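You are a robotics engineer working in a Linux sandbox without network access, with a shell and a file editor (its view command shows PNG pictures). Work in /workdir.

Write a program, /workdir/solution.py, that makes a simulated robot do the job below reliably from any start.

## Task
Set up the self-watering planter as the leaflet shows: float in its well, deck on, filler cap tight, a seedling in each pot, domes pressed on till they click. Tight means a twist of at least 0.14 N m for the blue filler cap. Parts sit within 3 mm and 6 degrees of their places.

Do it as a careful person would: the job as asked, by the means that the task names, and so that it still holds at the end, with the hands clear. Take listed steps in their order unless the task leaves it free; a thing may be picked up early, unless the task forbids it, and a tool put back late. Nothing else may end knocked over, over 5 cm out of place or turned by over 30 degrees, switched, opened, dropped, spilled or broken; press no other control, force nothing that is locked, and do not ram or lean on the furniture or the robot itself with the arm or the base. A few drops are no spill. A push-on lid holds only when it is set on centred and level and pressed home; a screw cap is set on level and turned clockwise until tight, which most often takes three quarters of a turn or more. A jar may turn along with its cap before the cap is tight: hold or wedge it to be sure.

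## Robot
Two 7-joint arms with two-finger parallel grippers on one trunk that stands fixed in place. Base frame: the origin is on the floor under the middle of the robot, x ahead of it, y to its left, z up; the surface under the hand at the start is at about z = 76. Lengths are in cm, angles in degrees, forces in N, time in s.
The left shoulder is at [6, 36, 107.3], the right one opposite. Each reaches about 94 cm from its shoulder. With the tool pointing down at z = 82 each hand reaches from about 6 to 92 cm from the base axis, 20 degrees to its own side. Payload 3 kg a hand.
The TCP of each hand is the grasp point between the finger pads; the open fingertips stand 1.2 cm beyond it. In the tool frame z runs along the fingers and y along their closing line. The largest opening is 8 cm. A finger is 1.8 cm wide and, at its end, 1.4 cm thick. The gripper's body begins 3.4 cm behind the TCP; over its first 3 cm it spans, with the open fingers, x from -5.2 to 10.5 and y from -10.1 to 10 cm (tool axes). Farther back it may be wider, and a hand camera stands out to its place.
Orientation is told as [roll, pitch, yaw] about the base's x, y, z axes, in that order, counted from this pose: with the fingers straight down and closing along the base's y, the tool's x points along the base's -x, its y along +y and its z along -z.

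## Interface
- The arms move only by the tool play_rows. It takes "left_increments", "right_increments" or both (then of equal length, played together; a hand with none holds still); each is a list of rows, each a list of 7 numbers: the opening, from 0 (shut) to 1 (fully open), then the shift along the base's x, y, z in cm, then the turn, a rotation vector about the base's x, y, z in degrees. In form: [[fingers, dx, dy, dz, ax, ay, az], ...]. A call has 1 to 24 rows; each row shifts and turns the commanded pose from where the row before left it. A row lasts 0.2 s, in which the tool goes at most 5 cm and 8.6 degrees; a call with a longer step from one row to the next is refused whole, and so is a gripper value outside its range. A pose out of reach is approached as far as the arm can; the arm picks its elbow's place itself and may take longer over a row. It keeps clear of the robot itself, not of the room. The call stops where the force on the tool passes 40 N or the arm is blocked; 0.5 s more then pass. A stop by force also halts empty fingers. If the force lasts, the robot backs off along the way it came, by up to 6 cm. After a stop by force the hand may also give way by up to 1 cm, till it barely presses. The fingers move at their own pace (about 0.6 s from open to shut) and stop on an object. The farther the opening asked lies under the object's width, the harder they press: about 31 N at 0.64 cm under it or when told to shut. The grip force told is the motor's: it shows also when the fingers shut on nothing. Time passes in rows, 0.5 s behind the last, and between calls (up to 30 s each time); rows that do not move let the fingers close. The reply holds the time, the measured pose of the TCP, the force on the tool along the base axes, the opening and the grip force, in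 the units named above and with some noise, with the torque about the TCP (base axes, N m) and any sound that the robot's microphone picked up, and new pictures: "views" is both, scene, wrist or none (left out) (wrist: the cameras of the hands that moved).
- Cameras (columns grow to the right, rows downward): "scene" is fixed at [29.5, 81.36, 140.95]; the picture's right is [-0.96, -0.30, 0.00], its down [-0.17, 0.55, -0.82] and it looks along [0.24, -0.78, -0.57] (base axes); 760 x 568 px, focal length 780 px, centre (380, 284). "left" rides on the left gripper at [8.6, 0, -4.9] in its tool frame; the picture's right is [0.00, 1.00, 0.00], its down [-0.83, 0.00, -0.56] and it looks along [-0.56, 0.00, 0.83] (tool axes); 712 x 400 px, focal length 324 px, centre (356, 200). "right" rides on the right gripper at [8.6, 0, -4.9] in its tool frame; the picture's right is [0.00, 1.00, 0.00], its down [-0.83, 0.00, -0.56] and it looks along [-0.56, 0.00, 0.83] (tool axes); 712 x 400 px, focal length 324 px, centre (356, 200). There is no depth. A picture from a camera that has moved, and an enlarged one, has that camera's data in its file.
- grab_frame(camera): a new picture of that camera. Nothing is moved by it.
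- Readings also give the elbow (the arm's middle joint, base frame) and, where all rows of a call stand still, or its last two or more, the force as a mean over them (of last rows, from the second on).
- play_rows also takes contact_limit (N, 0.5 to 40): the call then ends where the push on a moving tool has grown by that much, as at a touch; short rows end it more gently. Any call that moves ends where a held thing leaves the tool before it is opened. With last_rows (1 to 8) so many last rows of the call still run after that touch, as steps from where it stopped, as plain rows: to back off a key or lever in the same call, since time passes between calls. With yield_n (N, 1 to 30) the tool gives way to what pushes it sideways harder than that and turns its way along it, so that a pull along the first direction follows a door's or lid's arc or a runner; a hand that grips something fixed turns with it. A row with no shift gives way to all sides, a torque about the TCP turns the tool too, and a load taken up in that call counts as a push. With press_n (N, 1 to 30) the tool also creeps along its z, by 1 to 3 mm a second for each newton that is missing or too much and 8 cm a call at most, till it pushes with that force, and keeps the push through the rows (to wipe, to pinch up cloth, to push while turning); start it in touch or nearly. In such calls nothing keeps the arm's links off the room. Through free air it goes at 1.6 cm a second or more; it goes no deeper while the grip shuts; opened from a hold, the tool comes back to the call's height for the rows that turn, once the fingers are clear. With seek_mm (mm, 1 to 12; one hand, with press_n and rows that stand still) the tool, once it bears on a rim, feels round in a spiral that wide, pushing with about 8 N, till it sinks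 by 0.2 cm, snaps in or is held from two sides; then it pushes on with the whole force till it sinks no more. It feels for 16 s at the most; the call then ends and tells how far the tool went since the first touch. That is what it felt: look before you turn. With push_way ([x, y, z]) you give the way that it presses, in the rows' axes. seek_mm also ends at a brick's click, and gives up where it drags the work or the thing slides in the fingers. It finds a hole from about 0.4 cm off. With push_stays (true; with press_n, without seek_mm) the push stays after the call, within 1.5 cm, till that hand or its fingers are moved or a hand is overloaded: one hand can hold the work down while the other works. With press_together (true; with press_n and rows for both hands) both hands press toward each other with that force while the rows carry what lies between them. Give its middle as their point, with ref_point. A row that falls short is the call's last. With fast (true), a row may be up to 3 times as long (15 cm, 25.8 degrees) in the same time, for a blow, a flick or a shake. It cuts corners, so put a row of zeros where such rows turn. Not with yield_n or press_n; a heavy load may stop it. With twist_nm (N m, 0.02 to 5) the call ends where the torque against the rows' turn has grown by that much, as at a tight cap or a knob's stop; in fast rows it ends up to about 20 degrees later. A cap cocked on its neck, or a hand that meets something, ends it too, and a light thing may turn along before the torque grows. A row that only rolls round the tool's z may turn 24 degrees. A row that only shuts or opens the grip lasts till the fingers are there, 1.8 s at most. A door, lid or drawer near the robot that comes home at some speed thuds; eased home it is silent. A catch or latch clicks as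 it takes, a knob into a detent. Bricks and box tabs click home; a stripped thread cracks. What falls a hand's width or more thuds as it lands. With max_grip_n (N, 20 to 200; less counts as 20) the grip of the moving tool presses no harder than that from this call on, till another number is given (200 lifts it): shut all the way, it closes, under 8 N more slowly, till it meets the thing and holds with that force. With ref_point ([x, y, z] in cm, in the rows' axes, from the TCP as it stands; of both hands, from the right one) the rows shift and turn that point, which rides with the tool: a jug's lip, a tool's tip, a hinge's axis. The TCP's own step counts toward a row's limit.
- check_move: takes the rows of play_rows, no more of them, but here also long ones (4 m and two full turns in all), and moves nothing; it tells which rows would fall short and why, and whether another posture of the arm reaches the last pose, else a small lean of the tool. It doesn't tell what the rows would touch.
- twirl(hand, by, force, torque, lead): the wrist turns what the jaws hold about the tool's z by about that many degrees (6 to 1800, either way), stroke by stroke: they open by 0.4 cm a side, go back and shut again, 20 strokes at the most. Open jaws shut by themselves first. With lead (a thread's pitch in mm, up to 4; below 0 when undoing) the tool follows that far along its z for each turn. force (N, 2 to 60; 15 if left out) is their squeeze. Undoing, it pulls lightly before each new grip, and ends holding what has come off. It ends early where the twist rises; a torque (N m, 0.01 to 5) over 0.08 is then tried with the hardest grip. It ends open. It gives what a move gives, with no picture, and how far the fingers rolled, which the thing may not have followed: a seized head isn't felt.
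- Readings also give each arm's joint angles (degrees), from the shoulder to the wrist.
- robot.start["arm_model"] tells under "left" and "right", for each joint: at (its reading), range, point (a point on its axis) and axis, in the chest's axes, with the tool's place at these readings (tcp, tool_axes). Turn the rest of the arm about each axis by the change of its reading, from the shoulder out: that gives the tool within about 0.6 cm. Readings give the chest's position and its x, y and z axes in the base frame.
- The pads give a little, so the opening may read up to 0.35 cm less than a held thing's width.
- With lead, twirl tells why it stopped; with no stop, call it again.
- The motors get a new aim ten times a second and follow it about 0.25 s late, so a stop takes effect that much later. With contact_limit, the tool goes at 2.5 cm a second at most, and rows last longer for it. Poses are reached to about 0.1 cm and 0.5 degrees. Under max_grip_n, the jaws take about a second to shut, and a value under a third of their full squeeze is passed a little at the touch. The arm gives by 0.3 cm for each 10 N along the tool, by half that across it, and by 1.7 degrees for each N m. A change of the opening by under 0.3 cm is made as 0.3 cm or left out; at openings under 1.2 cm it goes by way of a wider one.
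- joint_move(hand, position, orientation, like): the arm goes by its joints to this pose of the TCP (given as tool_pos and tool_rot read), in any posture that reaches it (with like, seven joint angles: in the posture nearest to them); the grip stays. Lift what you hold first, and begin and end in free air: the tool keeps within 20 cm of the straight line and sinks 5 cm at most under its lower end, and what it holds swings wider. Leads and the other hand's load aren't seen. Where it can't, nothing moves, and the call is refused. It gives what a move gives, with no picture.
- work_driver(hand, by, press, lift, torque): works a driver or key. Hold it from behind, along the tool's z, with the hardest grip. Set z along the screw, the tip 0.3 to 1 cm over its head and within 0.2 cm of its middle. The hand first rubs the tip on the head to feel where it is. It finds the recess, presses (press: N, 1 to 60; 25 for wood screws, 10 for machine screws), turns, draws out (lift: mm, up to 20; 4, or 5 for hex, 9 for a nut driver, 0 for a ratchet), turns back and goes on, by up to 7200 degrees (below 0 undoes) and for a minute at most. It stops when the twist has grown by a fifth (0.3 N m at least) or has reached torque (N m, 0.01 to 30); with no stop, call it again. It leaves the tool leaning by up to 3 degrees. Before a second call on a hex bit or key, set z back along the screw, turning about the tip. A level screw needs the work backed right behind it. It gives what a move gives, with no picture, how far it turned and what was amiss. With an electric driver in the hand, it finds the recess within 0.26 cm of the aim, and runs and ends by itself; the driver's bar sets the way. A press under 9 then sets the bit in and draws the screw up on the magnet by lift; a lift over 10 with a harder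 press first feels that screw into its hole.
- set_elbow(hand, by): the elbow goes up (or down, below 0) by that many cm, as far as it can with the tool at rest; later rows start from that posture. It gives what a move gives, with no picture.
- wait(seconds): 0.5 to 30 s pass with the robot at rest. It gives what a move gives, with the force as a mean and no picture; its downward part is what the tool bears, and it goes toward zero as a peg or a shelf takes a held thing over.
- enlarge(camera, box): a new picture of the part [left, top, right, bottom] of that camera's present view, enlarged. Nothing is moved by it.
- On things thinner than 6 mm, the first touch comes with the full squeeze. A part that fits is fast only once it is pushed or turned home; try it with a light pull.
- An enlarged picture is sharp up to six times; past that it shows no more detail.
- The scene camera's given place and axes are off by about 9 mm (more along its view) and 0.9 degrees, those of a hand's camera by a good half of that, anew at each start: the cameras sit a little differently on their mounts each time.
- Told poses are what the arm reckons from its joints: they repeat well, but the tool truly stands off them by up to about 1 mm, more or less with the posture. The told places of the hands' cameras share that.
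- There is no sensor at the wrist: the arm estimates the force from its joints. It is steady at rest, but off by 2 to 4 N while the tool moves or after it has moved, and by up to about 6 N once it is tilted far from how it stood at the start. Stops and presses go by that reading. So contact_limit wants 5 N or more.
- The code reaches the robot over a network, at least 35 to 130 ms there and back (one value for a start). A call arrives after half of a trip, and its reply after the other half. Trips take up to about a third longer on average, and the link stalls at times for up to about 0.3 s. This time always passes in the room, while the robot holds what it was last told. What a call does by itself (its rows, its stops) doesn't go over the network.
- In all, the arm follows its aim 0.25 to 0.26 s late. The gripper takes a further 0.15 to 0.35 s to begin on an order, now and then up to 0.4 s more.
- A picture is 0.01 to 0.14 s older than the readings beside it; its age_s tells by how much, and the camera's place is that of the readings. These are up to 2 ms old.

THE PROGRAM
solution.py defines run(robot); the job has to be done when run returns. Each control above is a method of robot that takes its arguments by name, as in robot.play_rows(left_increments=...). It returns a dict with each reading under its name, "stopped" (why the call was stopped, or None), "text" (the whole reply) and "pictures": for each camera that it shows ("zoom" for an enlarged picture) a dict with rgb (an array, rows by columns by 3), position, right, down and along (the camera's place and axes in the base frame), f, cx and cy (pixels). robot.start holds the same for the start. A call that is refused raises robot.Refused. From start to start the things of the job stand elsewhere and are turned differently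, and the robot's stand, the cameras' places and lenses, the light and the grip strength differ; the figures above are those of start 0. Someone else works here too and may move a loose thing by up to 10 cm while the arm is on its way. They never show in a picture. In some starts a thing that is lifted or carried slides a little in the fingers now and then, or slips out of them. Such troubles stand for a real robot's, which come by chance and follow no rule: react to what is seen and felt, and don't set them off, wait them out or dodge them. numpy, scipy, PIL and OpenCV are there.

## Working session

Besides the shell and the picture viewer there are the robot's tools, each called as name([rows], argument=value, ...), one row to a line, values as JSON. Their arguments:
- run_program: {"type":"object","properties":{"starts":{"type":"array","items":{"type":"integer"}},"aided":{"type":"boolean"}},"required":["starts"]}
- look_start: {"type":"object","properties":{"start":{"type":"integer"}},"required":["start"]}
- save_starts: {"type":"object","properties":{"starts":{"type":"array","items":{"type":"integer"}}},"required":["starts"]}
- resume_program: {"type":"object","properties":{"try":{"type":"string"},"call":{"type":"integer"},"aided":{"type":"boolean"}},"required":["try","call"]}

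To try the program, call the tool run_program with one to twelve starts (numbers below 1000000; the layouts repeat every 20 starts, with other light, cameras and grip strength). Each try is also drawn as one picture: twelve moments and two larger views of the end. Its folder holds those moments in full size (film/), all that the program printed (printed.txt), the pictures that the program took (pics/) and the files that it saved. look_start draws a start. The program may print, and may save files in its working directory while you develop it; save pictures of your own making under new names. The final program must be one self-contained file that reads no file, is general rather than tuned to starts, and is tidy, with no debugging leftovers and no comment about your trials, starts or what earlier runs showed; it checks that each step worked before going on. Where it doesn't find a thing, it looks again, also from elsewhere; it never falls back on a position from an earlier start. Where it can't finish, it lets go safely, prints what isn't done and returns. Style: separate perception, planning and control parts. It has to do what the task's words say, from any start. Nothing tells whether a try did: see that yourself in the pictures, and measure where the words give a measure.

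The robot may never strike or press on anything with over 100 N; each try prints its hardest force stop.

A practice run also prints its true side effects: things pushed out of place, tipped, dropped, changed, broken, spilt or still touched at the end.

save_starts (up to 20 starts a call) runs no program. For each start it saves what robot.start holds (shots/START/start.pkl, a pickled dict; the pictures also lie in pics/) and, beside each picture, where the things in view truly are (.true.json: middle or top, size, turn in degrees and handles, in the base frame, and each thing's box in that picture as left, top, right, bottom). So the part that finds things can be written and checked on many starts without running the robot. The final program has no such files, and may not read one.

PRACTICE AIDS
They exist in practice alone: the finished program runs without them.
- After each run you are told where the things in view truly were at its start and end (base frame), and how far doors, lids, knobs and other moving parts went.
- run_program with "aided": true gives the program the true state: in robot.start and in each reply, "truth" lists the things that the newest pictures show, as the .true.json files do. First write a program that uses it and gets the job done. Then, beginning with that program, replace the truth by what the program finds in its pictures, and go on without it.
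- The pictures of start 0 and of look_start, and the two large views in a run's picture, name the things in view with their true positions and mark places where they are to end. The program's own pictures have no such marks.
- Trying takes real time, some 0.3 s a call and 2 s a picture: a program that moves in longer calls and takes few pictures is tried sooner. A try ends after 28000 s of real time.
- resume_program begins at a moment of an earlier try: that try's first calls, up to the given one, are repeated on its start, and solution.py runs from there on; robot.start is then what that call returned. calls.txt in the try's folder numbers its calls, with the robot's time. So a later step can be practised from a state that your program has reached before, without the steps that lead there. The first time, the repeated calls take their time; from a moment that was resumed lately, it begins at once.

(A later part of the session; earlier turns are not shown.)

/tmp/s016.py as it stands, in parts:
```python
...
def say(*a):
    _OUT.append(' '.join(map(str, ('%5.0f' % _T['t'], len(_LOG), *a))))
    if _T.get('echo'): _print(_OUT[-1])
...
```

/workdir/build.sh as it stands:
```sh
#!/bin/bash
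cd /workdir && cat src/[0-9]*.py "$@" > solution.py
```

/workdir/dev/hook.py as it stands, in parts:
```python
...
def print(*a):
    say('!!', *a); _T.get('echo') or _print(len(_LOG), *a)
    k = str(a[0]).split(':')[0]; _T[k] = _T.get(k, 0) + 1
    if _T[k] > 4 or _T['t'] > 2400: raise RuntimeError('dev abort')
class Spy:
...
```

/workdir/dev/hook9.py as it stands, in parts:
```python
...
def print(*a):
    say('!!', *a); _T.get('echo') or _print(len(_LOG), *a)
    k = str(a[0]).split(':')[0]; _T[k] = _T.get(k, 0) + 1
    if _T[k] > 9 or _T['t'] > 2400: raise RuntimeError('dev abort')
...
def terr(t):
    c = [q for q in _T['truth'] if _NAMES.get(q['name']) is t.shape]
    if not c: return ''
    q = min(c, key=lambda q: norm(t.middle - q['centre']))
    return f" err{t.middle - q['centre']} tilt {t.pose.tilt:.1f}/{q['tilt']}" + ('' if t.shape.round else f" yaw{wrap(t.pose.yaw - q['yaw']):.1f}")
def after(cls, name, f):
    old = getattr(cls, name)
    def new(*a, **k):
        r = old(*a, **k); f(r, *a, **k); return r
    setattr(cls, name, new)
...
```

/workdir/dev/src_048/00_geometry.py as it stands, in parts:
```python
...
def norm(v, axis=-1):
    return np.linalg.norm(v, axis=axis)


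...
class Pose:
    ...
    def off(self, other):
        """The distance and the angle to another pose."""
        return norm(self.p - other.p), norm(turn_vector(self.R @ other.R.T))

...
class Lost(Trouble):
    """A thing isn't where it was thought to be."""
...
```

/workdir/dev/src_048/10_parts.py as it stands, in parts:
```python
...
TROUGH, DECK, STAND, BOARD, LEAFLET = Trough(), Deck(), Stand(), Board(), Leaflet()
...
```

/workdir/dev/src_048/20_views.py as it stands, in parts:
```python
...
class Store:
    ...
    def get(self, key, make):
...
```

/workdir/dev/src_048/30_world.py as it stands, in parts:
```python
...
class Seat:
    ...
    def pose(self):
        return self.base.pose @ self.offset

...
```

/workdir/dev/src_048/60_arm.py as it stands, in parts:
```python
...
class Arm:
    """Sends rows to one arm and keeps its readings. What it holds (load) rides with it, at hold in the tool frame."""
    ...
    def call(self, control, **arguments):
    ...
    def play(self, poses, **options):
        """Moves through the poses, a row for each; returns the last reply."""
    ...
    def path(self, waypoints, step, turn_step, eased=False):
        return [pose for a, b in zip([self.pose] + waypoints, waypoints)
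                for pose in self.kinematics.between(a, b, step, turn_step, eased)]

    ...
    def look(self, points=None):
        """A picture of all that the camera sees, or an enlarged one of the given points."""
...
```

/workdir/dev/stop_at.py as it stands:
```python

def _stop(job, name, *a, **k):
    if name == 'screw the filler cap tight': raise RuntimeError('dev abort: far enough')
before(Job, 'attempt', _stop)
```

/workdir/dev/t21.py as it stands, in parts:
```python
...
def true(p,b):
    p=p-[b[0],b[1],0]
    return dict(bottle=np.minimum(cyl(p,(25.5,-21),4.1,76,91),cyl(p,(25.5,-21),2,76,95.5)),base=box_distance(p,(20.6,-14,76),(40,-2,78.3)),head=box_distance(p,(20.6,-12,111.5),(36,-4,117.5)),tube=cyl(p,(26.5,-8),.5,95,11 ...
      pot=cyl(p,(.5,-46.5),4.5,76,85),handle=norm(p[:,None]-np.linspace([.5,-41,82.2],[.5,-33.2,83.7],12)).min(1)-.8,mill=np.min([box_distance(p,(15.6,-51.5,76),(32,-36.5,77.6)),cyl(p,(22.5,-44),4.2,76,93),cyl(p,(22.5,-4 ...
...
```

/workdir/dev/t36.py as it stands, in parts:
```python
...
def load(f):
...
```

```bash
cd /workdir && python - <<'E'
import json,glob
for s in range(20):
    for f in glob.glob(f'shots/{s}/pics/*.true.json'):
        d=json.load(open(f));d=d if isinstance(d,list) else d.get('things',d)
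        t=[q for q in d if 'trough' in q['name']]
        if t: print(s,t[0]['centre'],t[0]['yaw']);break
E
cat > dev/mkdeck.py <<'E'
"mkdeck.py START:share,share ... -> dev/fault.py ; the deck is let go in motion at those shares of its way"
import sys,pickle
T={}
for a in sys.argv[1:]:
    s,f=a.split(':');st=pickle.load(open(f'/workdir/shots/{s}/start.pkl','rb'));T[tuple(st['left_tool_pos'])]=list(map(float,f.split(',')))
open('/workdir/dev/fault.py','w').write('''
_FT=%r
_FAULTS=[]
def _init(r, job, robot):
    _FAULTS[:] = next((f for p, f in _FT.items() if norm(np.array(p) - robot.start['left_tool_pos']) < .3), []); say('faults', _FAULTS)
after(Job, '__init__', _init)
_follow = Arm.follow
def follow(s, way, step=4.8):
    if s.load and s.load.shape is DECK and _FAULTS and step == 4.8 and (norm((way[-1].p - s.pose.p)[:2]) > 5 or way[-1].off(s.pose)[1] > 30):
        poses = s.path(way, step, 8.3, eased=True); n = max(1, int(_FAULTS.pop(0) * len(poses)) - 1); poses += poses[-1:] * 3
        if n > 12: s.play(poses[:n - 10]); poses, n = poses[n - 10:], 10
        rows = s.rows(poses[:n + 3]); load, s.load, s.order = s.load, None, 3.6
        for row in rows[n:]: row[0] = s.order / 8
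        s.call('play_rows', **{s.hand + '_increments': rows}); load.pose = s.pose @ s.hold
        s.call('wait', seconds=1.5); s.look(); say('FAULT dropped', load.middle, terr(load))
        raise Lost(load, f'the {load.name} was dropped on purpose')
    return _follow(s, way, step)
Arm.follow = follow
''' % T)
E
```

```text
0 [51.3, 5.0, 80.0] -90.0
1 [51.3, -10.0, 80.0] -90.0
2 [66.3, 0.0, 80.0] -90.0
3 [56.1, -10.3, 80.0] -90.0
4 [52.4, 0.7, 80.0] 90.0
5 [61.3, 10.0, 80.0] -90.0
6 [49.1, -5.2, 80.0] 93.0
7 [51.3, 10.0, 80.0] -90.0
8 [61.3, 10.0, 80.0] -90.0
9 [49.9, -4.4, 79.9] -140.0
10 [66.3, -10.0, 80.0] -90.0
11 [61.3, -5.0, 80.0] -90.0
12 [63.1, 4.9, 80.0] -107.0
13 [53.6, -12.0, 80.0] -93.0
14 [45.4, -5.7, 79.9] 119.0
15 [61.3, -10.0, 80.0] -90.0
16 [60.8, 2.8, 79.9] -127.0
17 [51.3, 0.0, 80.0] -90.0
18 [66.3, 0.0, 80.0] -90.0
19 [64.6, 3.3, 80.0] 86.0
```

```bash
cd /workdir && python dev/mkdeck.py 4:0.35,0.5 6:0.5,0.6 14:0.65,0.5 19:0.25,0.6 9:0.5,0.7 16:0.7,0.5 12:0.6,0.5 0:0.7,0.5 && sed 's/_T\[k\] > 4/_T[k] > 6/' dev/hook.py > dev/hook9.py && ./build.sh dev/hook9.py dev/fault.py dev/stop_at.py && python -c "import solution"
```

```text
(no output)
```

run_program(starts=[4,6,14,19,9,16,12,0], aided=true)

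```text
start 4: the program ran to its end; ended at 570 s after 337 calls; force stops 0; side effects: none; picture: runs/049_start4/film.png
truly, at the start (base frame, cm): white planter trough middle [52.4, 0.7, 80.0], turned 90.0 degrees; cork float middle [62.6, -29.9, 79.9], turned -48.0 degrees; green planter deck middle [67.3, 0.0, 79.3], turned -90.0 degrees; small clay pot middle [51.7, 33.7, 78.0], turned -156.0 degrees; basil seedling plug middle [45.7, 23.5, 77.6], turned 68.0 degrees; small clay pot middle [58.7, 34.3, 78.0], turned -4.0 degrees; basil seedling plug middle [63.3, 16.6, 80.4], turned 178.0 degrees; small clay pot middle [68.7, 26.2, 79.1], turned -90.0 degrees; basil seedling plug middle [61.5, 24.9, 80.4], turned -11.0 degrees; clear dome middle [49.6, -27.3, 79.0], turned 34.0 degrees; clear dome middle [76.0, -30.5, 78.3], turned -135.0 degrees; clear dome middle [75.8, -12.6, 78.3], turned 56.0 degrees; blue filler cap middle [72.1, -20.1, 77.6], turned 126.0 degrees; soda stand head middle [88.0, -8.0, 114.5], slid to 0.0 (shut 0.0, open 15.0); soda siphon stand gas button middle [88.0, -8.0, 117.0], slid to -0.0 (shut 0.0, open 0.6); planter leaflet middle [81.4, 20.6, 89.3], turned -90.0 degrees
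truly, at the end (base frame, cm): white planter trough middle [55.5, 0.7, 80.0], turned 89.0 degrees; cork float middle [55.6, 11.1, 80.7], turned -78.0 degrees; green planter deck middle [55.5, 0.7, 83.4], turned 88.0 degrees; small clay pot middle [51.7, 33.7, 78.0], turned -156.0 degrees; basil seedling plug middle [45.7, 23.5, 77.6], turned 68.0 degrees; small clay pot middle [58.7, 34.3, 78.0], turned -4.0 degrees; basil seedling plug middle [63.3, 16.6, 80.4], turned 178.0 degrees; small clay pot middle [68.7, 26.2, 79.1], turned -90.0 degrees; basil seedling plug middle [61.5, 24.9, 80.4], turned -11.0 degrees; clear dome middle [76.0, -30.5, 78.3], turned -135.0 degrees; clear dome middle [75.8, -12.6, 78.3], turned 56.0 degrees; blue filler cap middle [72.2, -20.1, 77.6], turned 126.0 degrees; potting work board middle [61.5, 0.0, 77.1], turned -90.0 degrees; planter leaflet middle [81.4, 20.6, 89.3], turned -90.0 degrees; soda bottle middle [87.0, -21.0, 85.7], turned 90.0 degrees; candle snuffer middle [62.7, 61.3, 78.2], turned -92.0 degrees
truly, parts that move: soda stand head slides from 0 (shut) to 150 (open) mm: 0 at the start, 0 to 0 on the way, 0 at the end; soda siphon stand gas button slides from 0 (shut) to 6 (open) mm: -0 at the start, -0 to -0 on the way, -0 at the end; lighter trigger slides from 0 (shut) to 3 (open) mm: -0 at the start, -0 to -0 on the way, -0 at the end; music box lid turns from 0 (shut) to 100 (open) degrees: -0 at the start, -0 to -0 on the way, -0 at the end; coffee mill crank turns from 0 (shut) to 360 (open) degrees: 0 at the start, 0 to 0 on the way, 0 at the end
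173 To put the deck on: the deck was dropped on purpose.
206 To put the deck on: the deck was dropped on purpose.
290 To put the deck on: the deck does not go into its place.
295 To put the deck on: the deck had to be set down where it was.
dev abort: far enough
calls 337 pictures 84 sim 570 real 941 cpu 138

start 6: the program ran to its end; ended at 549 s after 319 calls; force stops 0; side effects: potting board is still touched; picture: runs/049_start6/film.png
truly, at the start (base frame, cm): white planter trough middle [49.1, -5.2, 80.0], turned 93.0 degrees; cork float middle [68.9, -19.3, 78.8], turned 64.0 degrees; green planter deck middle [62.3, -5.0, 79.3], turned -90.0 degrees; small clay pot middle [49.3, 21.2, 79.1], turned -90.0 degrees; basil seedling plug middle [41.0, 13.5, 77.6], turned -91.0 degrees; small clay pot middle [56.5, 21.2, 79.1], turned -90.0 degrees; basil seedling plug middle [56.5, 14.0, 80.4], turned -90.0 degrees; small clay pot middle [63.7, 21.2, 79.1], turned -90.0 degrees; basil seedling plug middle [63.7, 14.0, 80.4], turned -90.0 degrees; clear dome middle [51.1, -28.7, 79.4], turned 20.0 degrees; clear dome middle [59.4, -24.9, 79.4], turned 92.0 degrees; clear dome middle [67.2, -33.8, 79.0], turned -176.0 degrees; blue filler cap middle [68.8, -26.4, 76.7], turned 106.0 degrees; planter leaflet middle [76.4, 15.6, 89.3], turned -90.0 degrees; potting work board middle [56.5, -5.0, 77.1], turned -90.0 degrees; soda stand head middle [83.0, -13.0, 114.5], slid to 0.0 (shut 0.0, open 15.0)
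truly, at the end (base frame, cm): white planter trough middle [49.1, -5.2, 80.0], turned 93.0 degrees; green planter deck middle [60.2, -3.9, 78.9], turned 84.0 degrees; small clay pot middle [49.3, 21.2, 79.1], turned -90.0 degrees; small clay pot middle [56.5, 21.2, 79.1], turned -90.0 degrees; basil seedling plug middle [56.5, 14.0, 80.4], turned -90.0 degrees; basil seedling plug middle [63.7, 14.0, 80.4], turned -90.0 degrees; clear dome middle [51.1, -28.7, 79.4], turned 20.0 degrees; clear dome middle [59.4, -24.9, 79.4], turned 92.0 degrees; clear dome middle [67.2, -33.8, 79.0], turned -177.0 degrees; blue filler cap middle [68.8, -26.4, 76.7], turned 106.0 degrees; potting work board middle [56.5, -5.0, 77.1], turned -90.0 degrees; planter leaflet middle [76.5, 15.7, 89.3], turned -90.0 degrees; soda bottle middle [82.0, -26.0, 85.7], turned 90.0 degrees; lighter trigger middle [51.5, 60.6, 78.8], slid to -0.0 (shut 0.0, open 0.3); soda siphon stand middle [86.3, -13.0, 98.0], turned -90.0 degrees; candle lighter middle [51.3, 59.1, 77.2], turned -100.0 degrees
truly, parts that move: soda stand head slides from 0 (shut) to 150 (open) mm: 0 at the start, 0 to 0 on the way, 0 at the end; lighter trigger slides from 0 (shut) to 3 (open) mm: -0 at the start, -0 to -0 on the way, -0 at the end; soda siphon stand gas button slides from 0 (shut) to 6 (open) mm: -0 at the start, -0 to -0 on the way, -0 at the end; coffee mill crank turns from 0 (shut) to 360 (open) degrees: 0 at the start, 0 to 0 on the way, 0 at the end
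146 To put the deck on: the deck was dropped on purpose.
183 To put the deck on: the deck was dropped on purpose.
209 To put the deck on: the hand touched something on its way to the deck.
232 To put the deck on: the hand touched something on its way to the deck.
263 To put the deck on: the hand touched something on its way to the deck.
292 To put the deck on: the hand touched something on its way to the deck.
319 To put the deck on: the hand touched something on its way to the deck.
dev abort
calls 319 pictures 89 sim 548 real 883 cpu 161

start 14: the program ran to its end; ended at 429 s after 268 calls; force stops 0; side effects: none; picture: runs/049_start14/film.png
truly, at the start (base frame, cm): white planter trough middle [45.4, -5.7, 79.9], turned 119.0 degrees; cork float middle [64.2, -24.4, 79.9], turned 86.0 degrees; green planter deck middle [62.3, -5.0, 79.3], turned -90.0 degrees; small clay pot middle [50.0, 28.7, 78.0], turned -4.0 degrees; basil seedling plug middle [41.0, 15.5, 77.6], turned 90.0 degrees; small clay pot middle [56.5, 21.2, 79.1], turned -90.0 degrees; basil seedling plug middle [51.7, 14.0, 80.4], turned 111.0 degrees; small clay pot middle [63.7, 21.2, 79.1], turned -90.0 degrees; basil seedling plug middle [63.7, 14.0, 80.4], turned -90.0 degrees; clear dome middle [46.6, -26.0, 79.4], turned -33.0 degrees; clear dome middle [56.5, -31.2, 79.4], turned -90.0 degrees; clear dome middle [71.6, -34.8, 78.3], turned -83.0 degrees; blue filler cap middle [56.6, -24.2, 77.8], turned -71.0 degrees; soda stand head middle [83.0, -13.0, 114.5], slid to 0.0 (shut 0.0, open 15.0); soda siphon stand gas button middle [83.0, -13.0, 117.0], slid to -0.0 (shut 0.0, open 0.6); coffee pot middle [57.0, -46.3, 80.5], turned 90.0 degrees
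truly, at the end (base frame, cm): white planter trough middle [50.7, -5.8, 80.0], turned 95.0 degrees; cork float middle [49.9, 4.6, 80.7], turned 57.0 degrees; green planter deck middle [60.0, -3.6, 77.8], turned 90.0 degrees; small clay pot middle [50.0, 28.7, 78.0], turned -4.0 degrees; basil seedling plug middle [41.0, 15.5, 77.6], turned 90.0 degrees; small clay pot middle [56.5, 21.2, 79.1], turned -90.0 degrees; basil seedling plug middle [51.7, 14.0, 80.4], turned 111.0 degrees; small clay pot middle [63.7, 21.2, 79.1], turned -90.0 degrees; basil seedling plug middle [63.7, 14.0, 80.4], turned -90.0 degrees; clear dome middle [46.6, -26.0, 79.4], turned -33.0 degrees; clear dome middle [56.5, -31.2, 79.4], turned -90.0 degrees; clear dome middle [71.6, -34.8, 78.3], turned -83.0 degrees; blue filler cap middle [56.6, -24.2, 77.8], turned -71.0 degrees; soda stand head middle [83.0, -13.0, 114.5], slid to 0.0 (shut 0.0, open 15.0); soda siphon stand gas button middle [83.0, -13.0, 117.0], slid to -0.0 (shut 0.0, open 0.6); potting work board middle [56.5, -5.0, 77.1], turned -90.0 degrees
truly, parts that move: soda stand head slides from 0 (shut) to 150 (open) mm: 0 at the start, 0 to 0 on the way, 0 at the end; soda siphon stand gas button slides from 0 (shut) to 6 (open) mm: -0 at the start, -0 to -0 on the way, -0 at the end; lighter trigger slides from 0 (shut) to 3 (open) mm: -0 at the start, -0 to -0 on the way, -0 at the end; coffee mill crank turns from 0 (shut) to 360 (open) degrees: 0 at the start, 0 to 0 on the way, 0 at the end
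171 To put the deck on: the deck was dropped on purpose.
203 To put the deck on: the deck was dropped on purpose.
217 To put the deck on: no deck can be grasped.
230 To put the deck on: no deck can be grasped.
243 To put the deck on: no deck can be grasped.
256 To put the deck on: no deck can be grasped.
268 To put the deck on: no deck can be grasped.
dev abort
calls 268 pictures 79 sim 429 real 744 cpu 133

start 19: the program ran to its end; ended at 350 s after 230 calls; force stops 0; side effects: none; picture: runs/049_start19/film.png
truly, at the start (base frame, cm): white planter trough middle [64.6, 3.3, 80.0], turned 86.0 degrees; cork float middle [80.2, -10.9, 79.9], turned 28.0 degrees; green planter deck middle [77.3, 10.0, 79.3], turned -90.0 degrees; small clay pot middle [69.8, 22.6, 79.1], turned -104.0 degrees; basil seedling plug middle [63.0, 28.1, 80.4], turned -146.0 degrees; small clay pot middle [71.5, 36.2, 79.1], turned -90.0 degrees; basil seedling plug middle [64.1, 46.1, 77.6], turned 178.0 degrees; small clay pot middle [78.7, 36.2, 79.1], turned -90.0 degrees; basil seedling plug middle [70.3, 29.2, 80.4], turned 45.0 degrees; clear dome middle [64.3, -16.2, 79.4], turned -90.0 degrees; clear dome middle [71.5, -16.2, 79.4], turned -90.0 degrees; clear dome middle [86.9, -12.3, 78.3], turned 175.0 degrees; blue filler cap middle [85.3, -2.9, 76.7], turned 62.0 degrees; coffee pot middle [72.0, -31.3, 80.5], turned 90.0 degrees; potting work board middle [71.5, 10.0, 77.1], turned -90.0 degrees; soda bottle middle [97.0, -11.0, 85.7], turned 90.0 degrees
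truly, at the end (base frame, cm): white planter trough middle [64.6, 3.3, 80.0], turned 86.0 degrees; cork float middle [65.4, 13.6, 80.7], turned 72.0 degrees; green planter deck middle [64.6, 3.3, 83.4], turned 86.0 degrees; small clay pot middle [69.8, 22.6, 79.1], turned -104.0 degrees; basil seedling plug middle [63.0, 28.1, 80.4], turned -146.0 degrees; small clay pot middle [71.5, 36.2, 79.1], turned -90.0 degrees; basil seedling plug middle [64.1, 46.1, 77.6], turned 178.0 degrees; small clay pot middle [78.7, 36.2, 79.1], turned -90.0 degrees; basil seedling plug middle [70.3, 29.2, 80.4], turned 45.0 degrees; clear dome middle [64.3, -16.2, 79.4], turned -90.0 degrees; clear dome middle [71.5, -16.2, 79.4], turned -90.0 degrees; clear dome middle [86.9, -12.3, 78.3], turned 175.0 degrees; blue filler cap middle [85.3, -2.9, 76.7], turned 62.0 degrees; potting work board middle [71.5, 10.0, 77.1], turned -90.0 degrees; soda bottle middle [97.0, -11.0, 85.7], turned 90.0 degrees; planter leaflet middle [91.4, 30.6, 89.3], turned -90.0 degrees
truly, parts that move: soda stand head slides from 0 (shut) to 150 (open) mm: 0 at the start, 0 to 0 on the way, 0 at the end; coffee mill crank turns from 0 (shut) to 360 (open) degrees: 0 at the start, 0 to 0 on the way, 0 at the end
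149 To put the deck on: the deck was dropped on purpose.
181 To put the deck on: play_rows was refused: row 1 steps farther than a row can; nothing moved.
187 To put the deck on: the deck is no longer as it was seen.
dev abort: far enough
calls 230 pictures 65 sim 350 real 651 cpu 101

start 9: the program ran to its end; ended at 406 s after 247 calls; force stops 0; side effects: none; picture: runs/049_start9/film.png
truly, at the start (base frame, cm): white planter trough middle [49.9, -4.4, 79.9], turned -140.0 degrees; cork float middle [77.9, -13.4, 78.8], turned 48.0 degrees; green planter deck middle [67.3, 0.0, 79.3], turned -90.0 degrees; small clay pot middle [54.3, 26.2, 79.1], turned -90.0 degrees; basil seedling plug middle [55.4, 20.0, 80.4], turned -40.0 degrees; small clay pot middle [61.2, 29.2, 79.1], turned 31.0 degrees; basil seedling plug middle [63.0, 20.2, 80.4], turned -6.0 degrees; small clay pot middle [68.7, 26.2, 79.1], turned -90.0 degrees; basil seedling plug middle [68.7, 19.0, 80.4], turned -90.0 degrees; clear dome middle [52.6, -26.5, 79.4], turned -15.0 degrees; clear dome middle [76.8, -23.1, 78.3], turned -27.0 degrees; clear dome middle [66.5, -24.2, 79.4], turned -95.0 degrees; blue filler cap middle [57.0, -18.8, 77.8], turned -90.0 degrees; planter leaflet middle [81.4, 20.6, 89.3], turned -90.0 degrees; soda stand head middle [88.0, -8.0, 114.5], slid to 0.0 (shut 0.0, open 15.0); potting work board middle [61.5, 0.0, 77.1], turned -90.0 degrees
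truly, at the end (base frame, cm): white planter trough middle [55.1, -1.5, 80.0], turned -89.0 degrees; cork float middle [55.2, -11.9, 80.7], turned 18.0 degrees; green planter deck middle [63.9, -0.8, 77.8], turned -82.0 degrees; small clay pot middle [54.3, 26.2, 79.1], turned -90.0 degrees; basil seedling plug middle [55.4, 20.0, 80.4], turned -40.0 degrees; small clay pot middle [61.2, 29.2, 79.1], turned 31.0 degrees; basil seedling plug middle [63.0, 20.2, 80.4], turned -6.0 degrees; small clay pot middle [68.7, 26.2, 79.1], turned -90.0 degrees; basil seedling plug middle [68.7, 19.0, 80.4], turned -90.0 degrees; clear dome middle [52.6, -26.5, 79.4], turned -15.0 degrees; clear dome middle [76.8, -23.1, 78.3], turned -27.0 degrees; clear dome middle [66.5, -24.2, 79.4], turned -95.0 degrees; blue filler cap middle [57.0, -18.8, 77.8], turned -90.0 degrees; soda stand head middle [88.0, -8.0, 114.5], slid to 0.0 (shut 0.0, open 15.0); soda siphon stand gas button middle [88.0, -8.0, 117.0], slid to -0.0 (shut 0.0, open 0.6); potting work board middle [61.5, 0.0, 77.1], turned -90.0 degrees
truly, parts that move: soda stand head slides from 0 (shut) to 150 (open) mm: 0 at the start, 0 to 0 on the way, 0 at the end; music box lid turns from 0 (shut) to 100 (open) degrees: -0 at the start, -0 to -0 on the way, -0 at the end; coffee mill crank turns from 0 (shut) to 360 (open) degrees: 0 at the start, 0 to 0 on the way, 0 at the end; soda siphon stand gas button slides from 0 (shut) to 6 (open) mm: -0 at the start, -0 to -0 on the way, -0 at the end; lighter trigger slides from 0 (shut) to 3 (open) mm: -0 at the start, -0 to -0 on the way, -0 at the end
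169 To put the deck on: the deck was dropped on purpose.
183 To put the deck on: no deck can be grasped.
195 To put the deck on: no deck can be grasped.
208 To put the deck on: no deck can be grasped.
221 To put the deck on: no deck can be grasped.
234 To put the deck on: no deck can be grasped.
247 To put the deck on: no deck can be grasped.
dev abort
calls 247 pictures 75 sim 406 real 714 cpu 129

start 16: the program ran to its end; ended at 394 s after 250 calls; force stops 0; side effects: none; picture: runs/049_start16/film.png
truly, at the start (base frame, cm): white planter trough middle [60.8, 2.8, 79.9], turned -127.0 degrees; cork float middle [83.6, -27.0, 78.8], turned -9.0 degrees; green planter deck middle [77.3, 5.0, 79.3], turned -90.0 degrees; small clay pot middle [65.9, 38.0, 78.0], turned 4.0 degrees; basil seedling plug middle [56.4, 24.0, 77.6], turned -112.0 degrees; small clay pot middle [72.7, 27.8, 79.1], turned -86.0 degrees; basil seedling plug middle [69.6, 21.2, 80.4], turned 0.0 degrees; small clay pot middle [77.1, 38.7, 78.0], turned 1.0 degrees; basil seedling plug middle [78.7, 24.0, 80.4], turned -90.0 degrees; clear dome middle [54.7, -21.5, 78.3], turned 165.0 degrees; clear dome middle [78.1, -17.6, 79.4], turned -115.0 degrees; clear dome middle [86.5, -16.4, 78.3], turned 99.0 degrees; blue filler cap middle [67.0, -13.8, 77.8], turned -90.0 degrees; coffee pot middle [72.0, -36.3, 80.5], turned 90.0 degrees; planter leaflet middle [91.4, 25.6, 89.3], turned -90.0 degrees; potting work board middle [71.5, 5.0, 77.1], turned -90.0 degrees
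truly, at the end (base frame, cm): white planter trough middle [66.1, 3.9, 80.0], turned -92.0 degrees; cork float middle [65.6, -6.5, 80.7], turned 66.0 degrees; green planter deck middle [69.5, 4.1, 84.0], turned -93.0 degrees; small clay pot middle [65.9, 38.0, 78.0], turned 4.0 degrees; basil seedling plug middle [56.4, 24.0, 77.6], turned -112.0 degrees; small clay pot middle [72.7, 27.8, 79.1], turned -86.0 degrees; basil seedling plug middle [69.6, 21.2, 80.4], turned 0.0 degrees; small clay pot middle [77.1, 38.7, 78.0], turned 1.0 degrees; basil seedling plug middle [78.7, 24.0, 80.4], turned -90.0 degrees; clear dome middle [54.7, -21.5, 78.3], turned 165.0 degrees; clear dome middle [78.1, -17.6, 79.4], turned -115.0 degrees; clear dome middle [86.5, -16.4, 78.3], turned 99.0 degrees; blue filler cap middle [67.0, -13.8, 77.8], turned -90.0 degrees; planter leaflet middle [91.4, 25.6, 89.3], turned -90.0 degrees; soda stand head middle [98.0, -3.0, 114.5], slid to 0.0 (shut 0.0, open 15.0); potting work board middle [71.5, 5.0, 77.1], turned -90.0 degrees
truly, parts that move: soda stand head slides from 0 (shut) to 150 (open) mm: 0 at the start, 0 to 0 on the way, 0 at the end; coffee mill crank turns from 0 (shut) to 360 (open) degrees: 0 at the start, 0 to 0 on the way, 0 at the end
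172 To put the deck on: the deck was dropped on purpose.
187 To put the deck on: no deck can be grasped.
200 To put the deck on: no deck can be grasped.
213 To put the deck on: no deck can be grasped.
225 To put the deck on: no deck can be grasped.
237 To put the deck on: no deck can be grasped.
250 To put the deck on: no deck can be grasped.
dev abort
calls 250 pictures 75 sim 394 real 710 cpu 134

start 12: the program ran to its end; ended at 400 s after 255 calls; force stops 0; side effects: none; picture: runs/049_start12/film.png
truly, at the start (base frame, cm): white planter trough middle [63.1, 4.9, 80.0], turned -107.0 degrees; cork float middle [79.9, -27.0, 78.8], turned 103.0 degrees; green planter deck middle [77.3, 5.0, 79.3], turned -90.0 degrees; small clay pot middle [62.5, 32.5, 79.1], turned -124.0 degrees; basil seedling plug middle [64.3, 24.0, 80.4], turned -90.0 degrees; small clay pot middle [74.1, 38.9, 78.0], turned -18.0 degrees; basil seedling plug middle [71.5, 24.0, 80.4], turned -90.0 degrees; small clay pot middle [78.7, 31.2, 79.1], turned -90.0 degrees; basil seedling plug middle [76.9, 21.8, 80.4], turned -3.0 degrees; clear dome middle [61.8, -16.9, 79.4], turned -47.0 degrees; clear dome middle [87.7, -24.0, 78.3], turned 133.0 degrees; clear dome middle [84.9, -14.5, 78.3], turned -29.0 degrees; blue filler cap middle [70.6, -13.5, 77.8], turned 55.0 degrees; coffee pot middle [72.0, -36.3, 80.5], turned 90.0 degrees; soda stand head middle [98.0, -3.0, 114.5], slid to 0.0 (shut 0.0, open 15.0); soda siphon stand gas button middle [98.0, -3.0, 117.0], slid to -0.0 (shut 0.0, open 0.6)
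truly, at the end (base frame, cm): white planter trough middle [65.0, 4.9, 80.0], turned -92.0 degrees; cork float middle [64.8, -5.6, 80.7], turned 178.0 degrees; green planter deck middle [74.4, 4.9, 77.9], turned -87.0 degrees; small clay pot middle [62.5, 32.5, 79.1], turned -124.0 degrees; basil seedling plug middle [64.3, 24.0, 80.4], turned -90.0 degrees; small clay pot middle [74.1, 38.9, 78.0], turned -18.0 degrees; basil seedling plug middle [71.5, 24.0, 80.4], turned -90.0 degrees; small clay pot middle [78.7, 31.2, 79.1], turned -90.0 degrees; basil seedling plug middle [76.9, 21.8, 80.4], turned -3.0 degrees; clear dome middle [61.8, -16.9, 79.4], turned -46.0 degrees; clear dome middle [87.7, -24.0, 78.3], turned 133.0 degrees; clear dome middle [84.9, -14.5, 78.3], turned -29.0 degrees; blue filler cap middle [70.6, -13.5, 77.8], turned 55.0 degrees; planter leaflet middle [91.4, 25.6, 89.3], turned -90.0 degrees; potting work board middle [71.5, 5.0, 77.1], turned -90.0 degrees; soda stand head middle [98.0, -3.0, 114.5], slid to 0.0 (shut 0.0, open 15.0)
truly, parts that move: soda stand head slides from 0 (shut) to 150 (open) mm: 0 at the start, 0 to 0 on the way, 0 at the end; soda siphon stand gas button slides from 0 (shut) to 6 (open) mm: -0 at the start, -0 to -0 on the way, -0 at the end; coffee mill crank turns from 0 (shut) to 360 (open) degrees: 0 at the start, 0 to 0 on the way, 0 at the end
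175 To put the deck on: the deck was dropped on purpose.
190 To put the deck on: no deck can be grasped.
203 To put the deck on: no deck can be grasped.
216 To put the deck on: no deck can be grasped.
229 To put the deck on: no deck can be grasped.
242 To put the deck on: no deck can be grasped.
255 To put the deck on: no deck can be grasped.
dev abort
calls 255 pictures 75 sim 400 real 708 cpu 125

start 0: the program ran to its end; ended at 394 s after 233 calls; force stops 0; side effects: none; picture: runs/049_start0/film.png
truly, at the start (base frame, cm): white planter trough middle [51.3, 5.0, 80.0], turned -90.0 degrees; cork float middle [71.0, -14.3, 78.8], turned -167.0 degrees; green planter deck middle [62.3, 5.0, 79.3], turned -90.0 degrees; small clay pot middle [48.1, 32.7, 79.1], turned -141.0 degrees; basil seedling plug middle [48.1, 22.5, 80.4], turned -80.0 degrees; small clay pot middle [55.4, 33.2, 79.1], turned -166.0 degrees; basil seedling plug middle [56.5, 24.0, 80.4], turned -90.0 degrees; small clay pot middle [63.7, 31.2, 79.1], turned -90.0 degrees; basil seedling plug middle [62.3, 25.2, 80.4], turned 123.0 degrees; clear dome middle [49.3, -21.2, 79.4], turned -90.0 degrees; clear dome middle [63.6, -13.0, 79.4], turned 180.0 degrees; clear dome middle [56.2, -14.0, 79.4], turned 150.0 degrees; blue filler cap middle [70.7, -23.1, 76.7], turned -70.0 degrees; coffee pot middle [57.0, -36.3, 80.5], turned 90.0 degrees; potting work board middle [56.5, 5.0, 77.1], turned -90.0 degrees; planter leaflet middle [76.4, 25.6, 89.3], turned -90.0 degrees
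truly, at the end (base frame, cm): white planter trough middle [51.3, 5.0, 80.0], turned -90.0 degrees; cork float middle [51.2, -5.3, 80.7], turned -32.0 degrees; green planter deck middle [60.3, 4.9, 77.9], turned -82.0 degrees; small clay pot middle [48.1, 32.7, 79.1], turned -141.0 degrees; basil seedling plug middle [48.1, 22.5, 80.4], turned -80.0 degrees; small clay pot middle [55.4, 33.2, 79.1], turned -167.0 degrees; basil seedling plug middle [56.5, 24.0, 80.4], turned -90.0 degrees; small clay pot middle [63.7, 31.2, 79.1], turned -90.0 degrees; basil seedling plug middle [62.3, 25.2, 80.4], turned 123.0 degrees; clear dome middle [49.3, -21.2, 79.4], turned -90.0 degrees; clear dome middle [63.6, -13.0, 79.4], turned 180.0 degrees; clear dome middle [56.2, -14.0, 79.4], turned 150.0 degrees; blue filler cap middle [70.7, -23.1, 76.7], turned -70.0 degrees; planter leaflet middle [76.4, 25.6, 89.3], turned -90.0 degrees; soda stand head middle [83.0, -3.0, 114.5], slid to 0.0 (shut 0.0, open 15.0); potting work board middle [56.5, 5.0, 77.1], turned -90.0 degrees
truly, parts that move: lighter trigger slides from 0 (shut) to 3 (open) mm: -0 at the start, -0 to -0 on the way, -0 at the end; music box lid turns from 0 (shut) to 100 (open) degrees: -0 at the start, -0 to -0 on the way, -0 at the end; soda stand head slides from 0 (shut) to 150 (open) mm: 0 at the start, 0 to 0 on the way, 0 at the end; coffee mill crank turns from 0 (shut) to 360 (open) degrees: 0 at the start, 0 to 0 on the way, 0 at the end; soda siphon stand gas button slides from 0 (shut) to 6 (open) mm: -0 at the start, -0 to -0 on the way, -0 at the end
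149 To put the deck on: the deck was dropped on purpose.
164 To put the deck on: no deck can be grasped.
177 To put the deck on: no deck can be grasped.
190 To put the deck on: no deck can be grasped.
203 To put the deck on: no deck can be grasped.
216 To put the deck on: no deck can be grasped.
233 To put the deck on: no deck can be grasped.
dev abort
calls 233 pictures 70 sim 394 real 707 cpu 135
```

```bash
cd /workdir && for s in 4 6 14 19 9 16 12 0; do echo "== $s"; grep -E "FAULT|found again|take .* deck" runs/049_start$s/trace.txt | head -7 | cut -c1-170; done; python - <<'E'
import cv2,numpy as np,glob
ims=[]
for s in (6,14,9,16,12,0):
    f=sorted(glob.glob(f'/workdir/runs/049_start{s}/pics/*t.png'))[-2 if s!=6 else -3];im=cv2.imread(f);cv2.putText(im,str(s),(4,20),0,.7,(0,255,255),2);ims.append(im)
cv2.imwrite('/workdir/v/a.png',np.vstack([np.hstack(ims[i:i+2]) for i in (0,2,4)]))
E
```

```text
== 4
  234 153 take left deck w2.2 cost 11.9 [67.3 -0.8 79.5] y0 l[0. 0.] -> [55.3  0.6 82.3] tilt 0>0
  267 173 FAULT dropped [63.97  0.43 88.15]  err[-1.93 -0.87  8.85] tilt 0.4/0 yaw-60.7
  285 187   found again deck s0.86 m0.85 n40 [65.86  1.34 79.25] -92  err[-0.04  0.04 -0.05] tilt 0.1/0 yaw-0.4
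  285 187 take left deck w2.2 cost 10.0 [65.8  0.5 79.5] y-2 l[-0. -0.] -> [55.3  0.6 82.3] tilt 0>0
  320 206 FAULT dropped [60.57  0.88 89.75]  err[-0.23  0.08  6.45] tilt 0.6/21 yaw-18.2
  347 224   found again deck s0.76 m0.78 n84 [65.23  0.8  81.5 ] 0  err[ 4.43  0.   -1.8 ] tilt 21.5/21 yaw-179.7
  347 224 take left deck w2.2 cost 11.8 [59.8  0.8 83.1] y-88 l[-10.  21.] -> [55.3  0.6 82.3] tilt 21>0
== 6
  187 127 take right deck w2.2 cost 9.2 [62.3 -5.8 79.6] y-0 l[-0. -0.] -> [49.1 -5.1 82.4] tilt 0>0
  214 146 FAULT dropped [54.1  -5.05 89.68]  err[-1.5   0.25  6.78] tilt 0.8/23 yaw11.7
  234 161   found again deck s0.81 m0.79 n84 [55.53 -5.24 82.93] 2  err[-0.07  0.06  0.03] tilt 22.7/23 yaw-0.2
  234 161 take left deck w2.2 cost 17.7 [50.5 -5.4 85.3] y-88 l[-1. 23.] -> [49.1 -5.1 82.4] tilt 23>0
  292 183 FAULT dropped [52.13 -4.   89.01]  err[-8.07 -0.1  10.11] tilt 6.6/12 yaw-19.0
  312 199   found again deck s0.78 m0.77 n40 [60.18 -3.93 78.92] 84  err[-0.02 -0.03  0.02] tilt 11.8/12 yaw0.1
  312 199 take right deck w2.2 cost 10.1 [60.4 -3.2 78.8] y-6 l[0. 8.] -> [49.1 -5.1 82.4] tilt 12>0
== 14
  225 152 take right deck w2.2 cost 10.4 [62.3 -5.8 79.6] y0 l[ 0. -0.] -> [50.8 -5.8 82.4] tilt 0>0
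  252 171 FAULT dropped [52.68 -5.9  91.16]  err[-9.22 -1.7  11.86] tilt 0.5/0 yaw-30.1
  269 185   found again deck s0.86 m0.84 n41 [61.89 -4.14 79.3 ] 86  err[-0.01  0.06 -0.  ] tilt 0.2/0 yaw-0.4
  269 185 take right deck w2.2 cost 7.8 [61.9 -3.3 79.6] y-4 l[-0. -0.] -> [50.8 -5.8 82.4] tilt 0>0
  301 203 FAULT dropped [51.63 -5.59 91.97]  err[-8.37 -1.99 14.17] tilt 0.6/169 yaw3.9
  316 217   found again deck s0.83 m0.83 n40 [59.99 -3.6  78.14] 90  err[-0.01 -0.    0.34] tilt 167.6/169 yaw0.1
  344 230   found again deck s0.85 m0.85 n30 [60.   -3.64 78.19] 90  err[-0.   -0.04  0.39] tilt 167.7/169 yaw0.0
== 19
  189 128 take left deck w2.2 cost 8.9 [77.3  9.3 79.6] y0 l[ 0. -0.] -> [64.6  3.4 82.4] tilt 0>0
  221 149 FAULT dropped [75.58  9.03 89.58]  err[-0.22 -0.37 10.28] tilt 0.2/0 yaw-21.4
  240 164   found again deck s0.85 m0.84 n40 [75.78  9.44 79.28] -100  err[-0.02  0.04 -0.02] tilt 0.5/0 yaw0.3
  240 164 take left deck w2.2 cost 5.1 [75.7  8.7 78.8] y-190 l[-0. -0.] -> [64.6  3.4 82.4] tilt 1>0
  272 183 take left deck w2.2 cost 2.2 [74.7  8.3 92.1] y-175 l[ 0. -1.] -> [64.6  3.4 82.4] tilt 1>0
  296 201   found again deck s0.83 m0.81 n52 [74.24  8.83 80.15] -90  err[ 0.04  0.03 -0.15] tilt 9.1/9 yaw0.4
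  296 201 take left deck w2.2 cost 7.0 [74.3  8.1 79.5] y-180 l[ 9. -1.] -> [64.6  3.4 82.4] tilt 9>0
== 9
  224 151 take right deck w2.2 cost 7.7 [67.2 -0.8 79.5] y0 l[-0. -0.] -> [55.  -1.5 82.3] tilt 0>0
  248 169 FAULT dropped [56.04 -1.4  88.85]  err[-7.86 -0.6  11.05] tilt 0.1/169 yaw-7.6
  263 183   found again deck s0.83 m0.84 n95 [63.71 -0.91 78.18] -82  err[-0.19 -0.11  0.38] tilt 167.6/169 yaw-0.3
  294 195   found again deck s0.79 m0.79 n30 [63.75 -0.92 78.2 ] -82  err[-0.15 -0.12  0.4 ] tilt 167.7/169 yaw-0.3
  321 208   found again deck s0.80 m0.81 n30 [63.74 -0.91 78.2 ] -82  err[-0.16 -0.11  0.4 ] tilt 167.4/169 yaw-0.2
  349 221   found again deck s0.80 m0.81 n30 [63.75 -0.92 78.18] -82  err[-0.15 -0.12  0.38] tilt 167.7/169 yaw-0.3
  377 234   found again deck s0.81 m0.82 n30 [63.74 -0.92 78.18] -82  err[-0.16 -0.12  0.38] tilt 167.6/169 yaw-0.3
== 16
  219 151 take left deck w2.2 cost 7.2 [77.3  4.2 79.6] y0 l[ 0. -0.] -> [66.1  3.9 82.4] tilt 0>0
  249 172 FAULT dropped [66.04  3.98 89.55]  err[-3.46 -0.12  5.55] tilt 0.1/10 yaw0.7
  268 187   found again deck s0.81 m0.79 n40 [69.18  4.13 82.63] -93  err[-0.32  0.03 -1.37] tilt 167.7/10 yaw0.1
  295 200   found again deck s0.81 m0.78 n30 [69.21  4.18 82.54] -93  err[-0.29  0.08 -1.46] tilt 167.4/10 yaw0.0
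  321 213   found again deck s0.81 m0.79 n30 [69.21  4.18 82.52] -93  err[-0.29  0.08 -1.48] tilt 167.5/10 yaw-0.0
  346 225   found again deck s0.81 m0.79 n30 [69.25  4.15 82.51] -93  err[-0.25  0.05 -1.49] tilt 167.3/10 yaw0.1
  366 237   found again deck s0.79 m0.76 n30 [69.2   4.17 82.59] -93  err[-0.3   0.07 -1.41] tilt 167.3/10 yaw-0.0
== 12
  223 154 take left deck w2.2 cost 7.1 [77.3  4.2 79.6] y0 l[-0. -0.] -> [65.   4.9 82.4] tilt 0>0
  253 175 FAULT dropped [65.98  5.05 89.02]  err[-8.42  0.15 11.12] tilt 0.3/178 yaw-4.4
  272 190   found again deck s0.87 m0.87 n40 [74.42  4.87 78.35] -88  err[ 0.02 -0.03  0.45] tilt 178.4/178 yaw-0.5
  298 203   found again deck s0.88 m0.88 n30 [74.41  4.88 78.38] -87  err[ 0.01 -0.02  0.48] tilt 178.3/178 yaw-0.5
  323 216   found again deck s0.87 m0.87 n30 [74.44  4.86 78.36] -87  err[ 0.04 -0.04  0.46] tilt 178.3/178 yaw-0.5
  348 229   found again deck s0.88 m0.87 n30 [74.42  4.88 78.37] -87  err[ 0.02 -0.02  0.47] tilt 178.3/178 yaw-0.5
  374 242   found again deck s0.88 m0.87 n30 [74.43  4.88 78.38] -87  err[ 0.03 -0.02  0.48] tilt 178.3/178 yaw-0.5
== 0
  189 128 take left deck w2.2 cost 10.8 [62.2  4.3 79.6] y0 l[0. 0.] -> [51.3  5.  82.4] tilt 0>0
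  225 149 FAULT dropped [51.32  5.04 89.56]  err[-8.98  0.14 11.66] tilt 0.2/178 yaw-8.0
  244 164   found again deck s0.84 m0.84 n94 [60.24  4.99 78.25] -82  err[-0.06  0.09  0.35] tilt 178.3/178 yaw0.2
  275 177   found again deck s0.86 m0.85 n30 [60.28  4.95 78.27] -82  err[-0.02  0.05  0.37] tilt 178.6/178 yaw0.3
  301 190   found again deck s0.85 m0.85 n30 [60.26  4.95 78.28] -82  err[-0.04  0.05  0.38] tilt 178.5/178 yaw0.3
  328 203   found again deck s0.85 m0.84 n30 [60.26  4.95 78.28] -82  err[-0.04  0.05  0.38] tilt 178.6/178 yaw0.3
  354 216   found again deck s0.86 m0.85 n30 [60.27  4.95 78.29] -82  err[-0.03  0.05  0.39] tilt 178.6/178 yaw0.3
```

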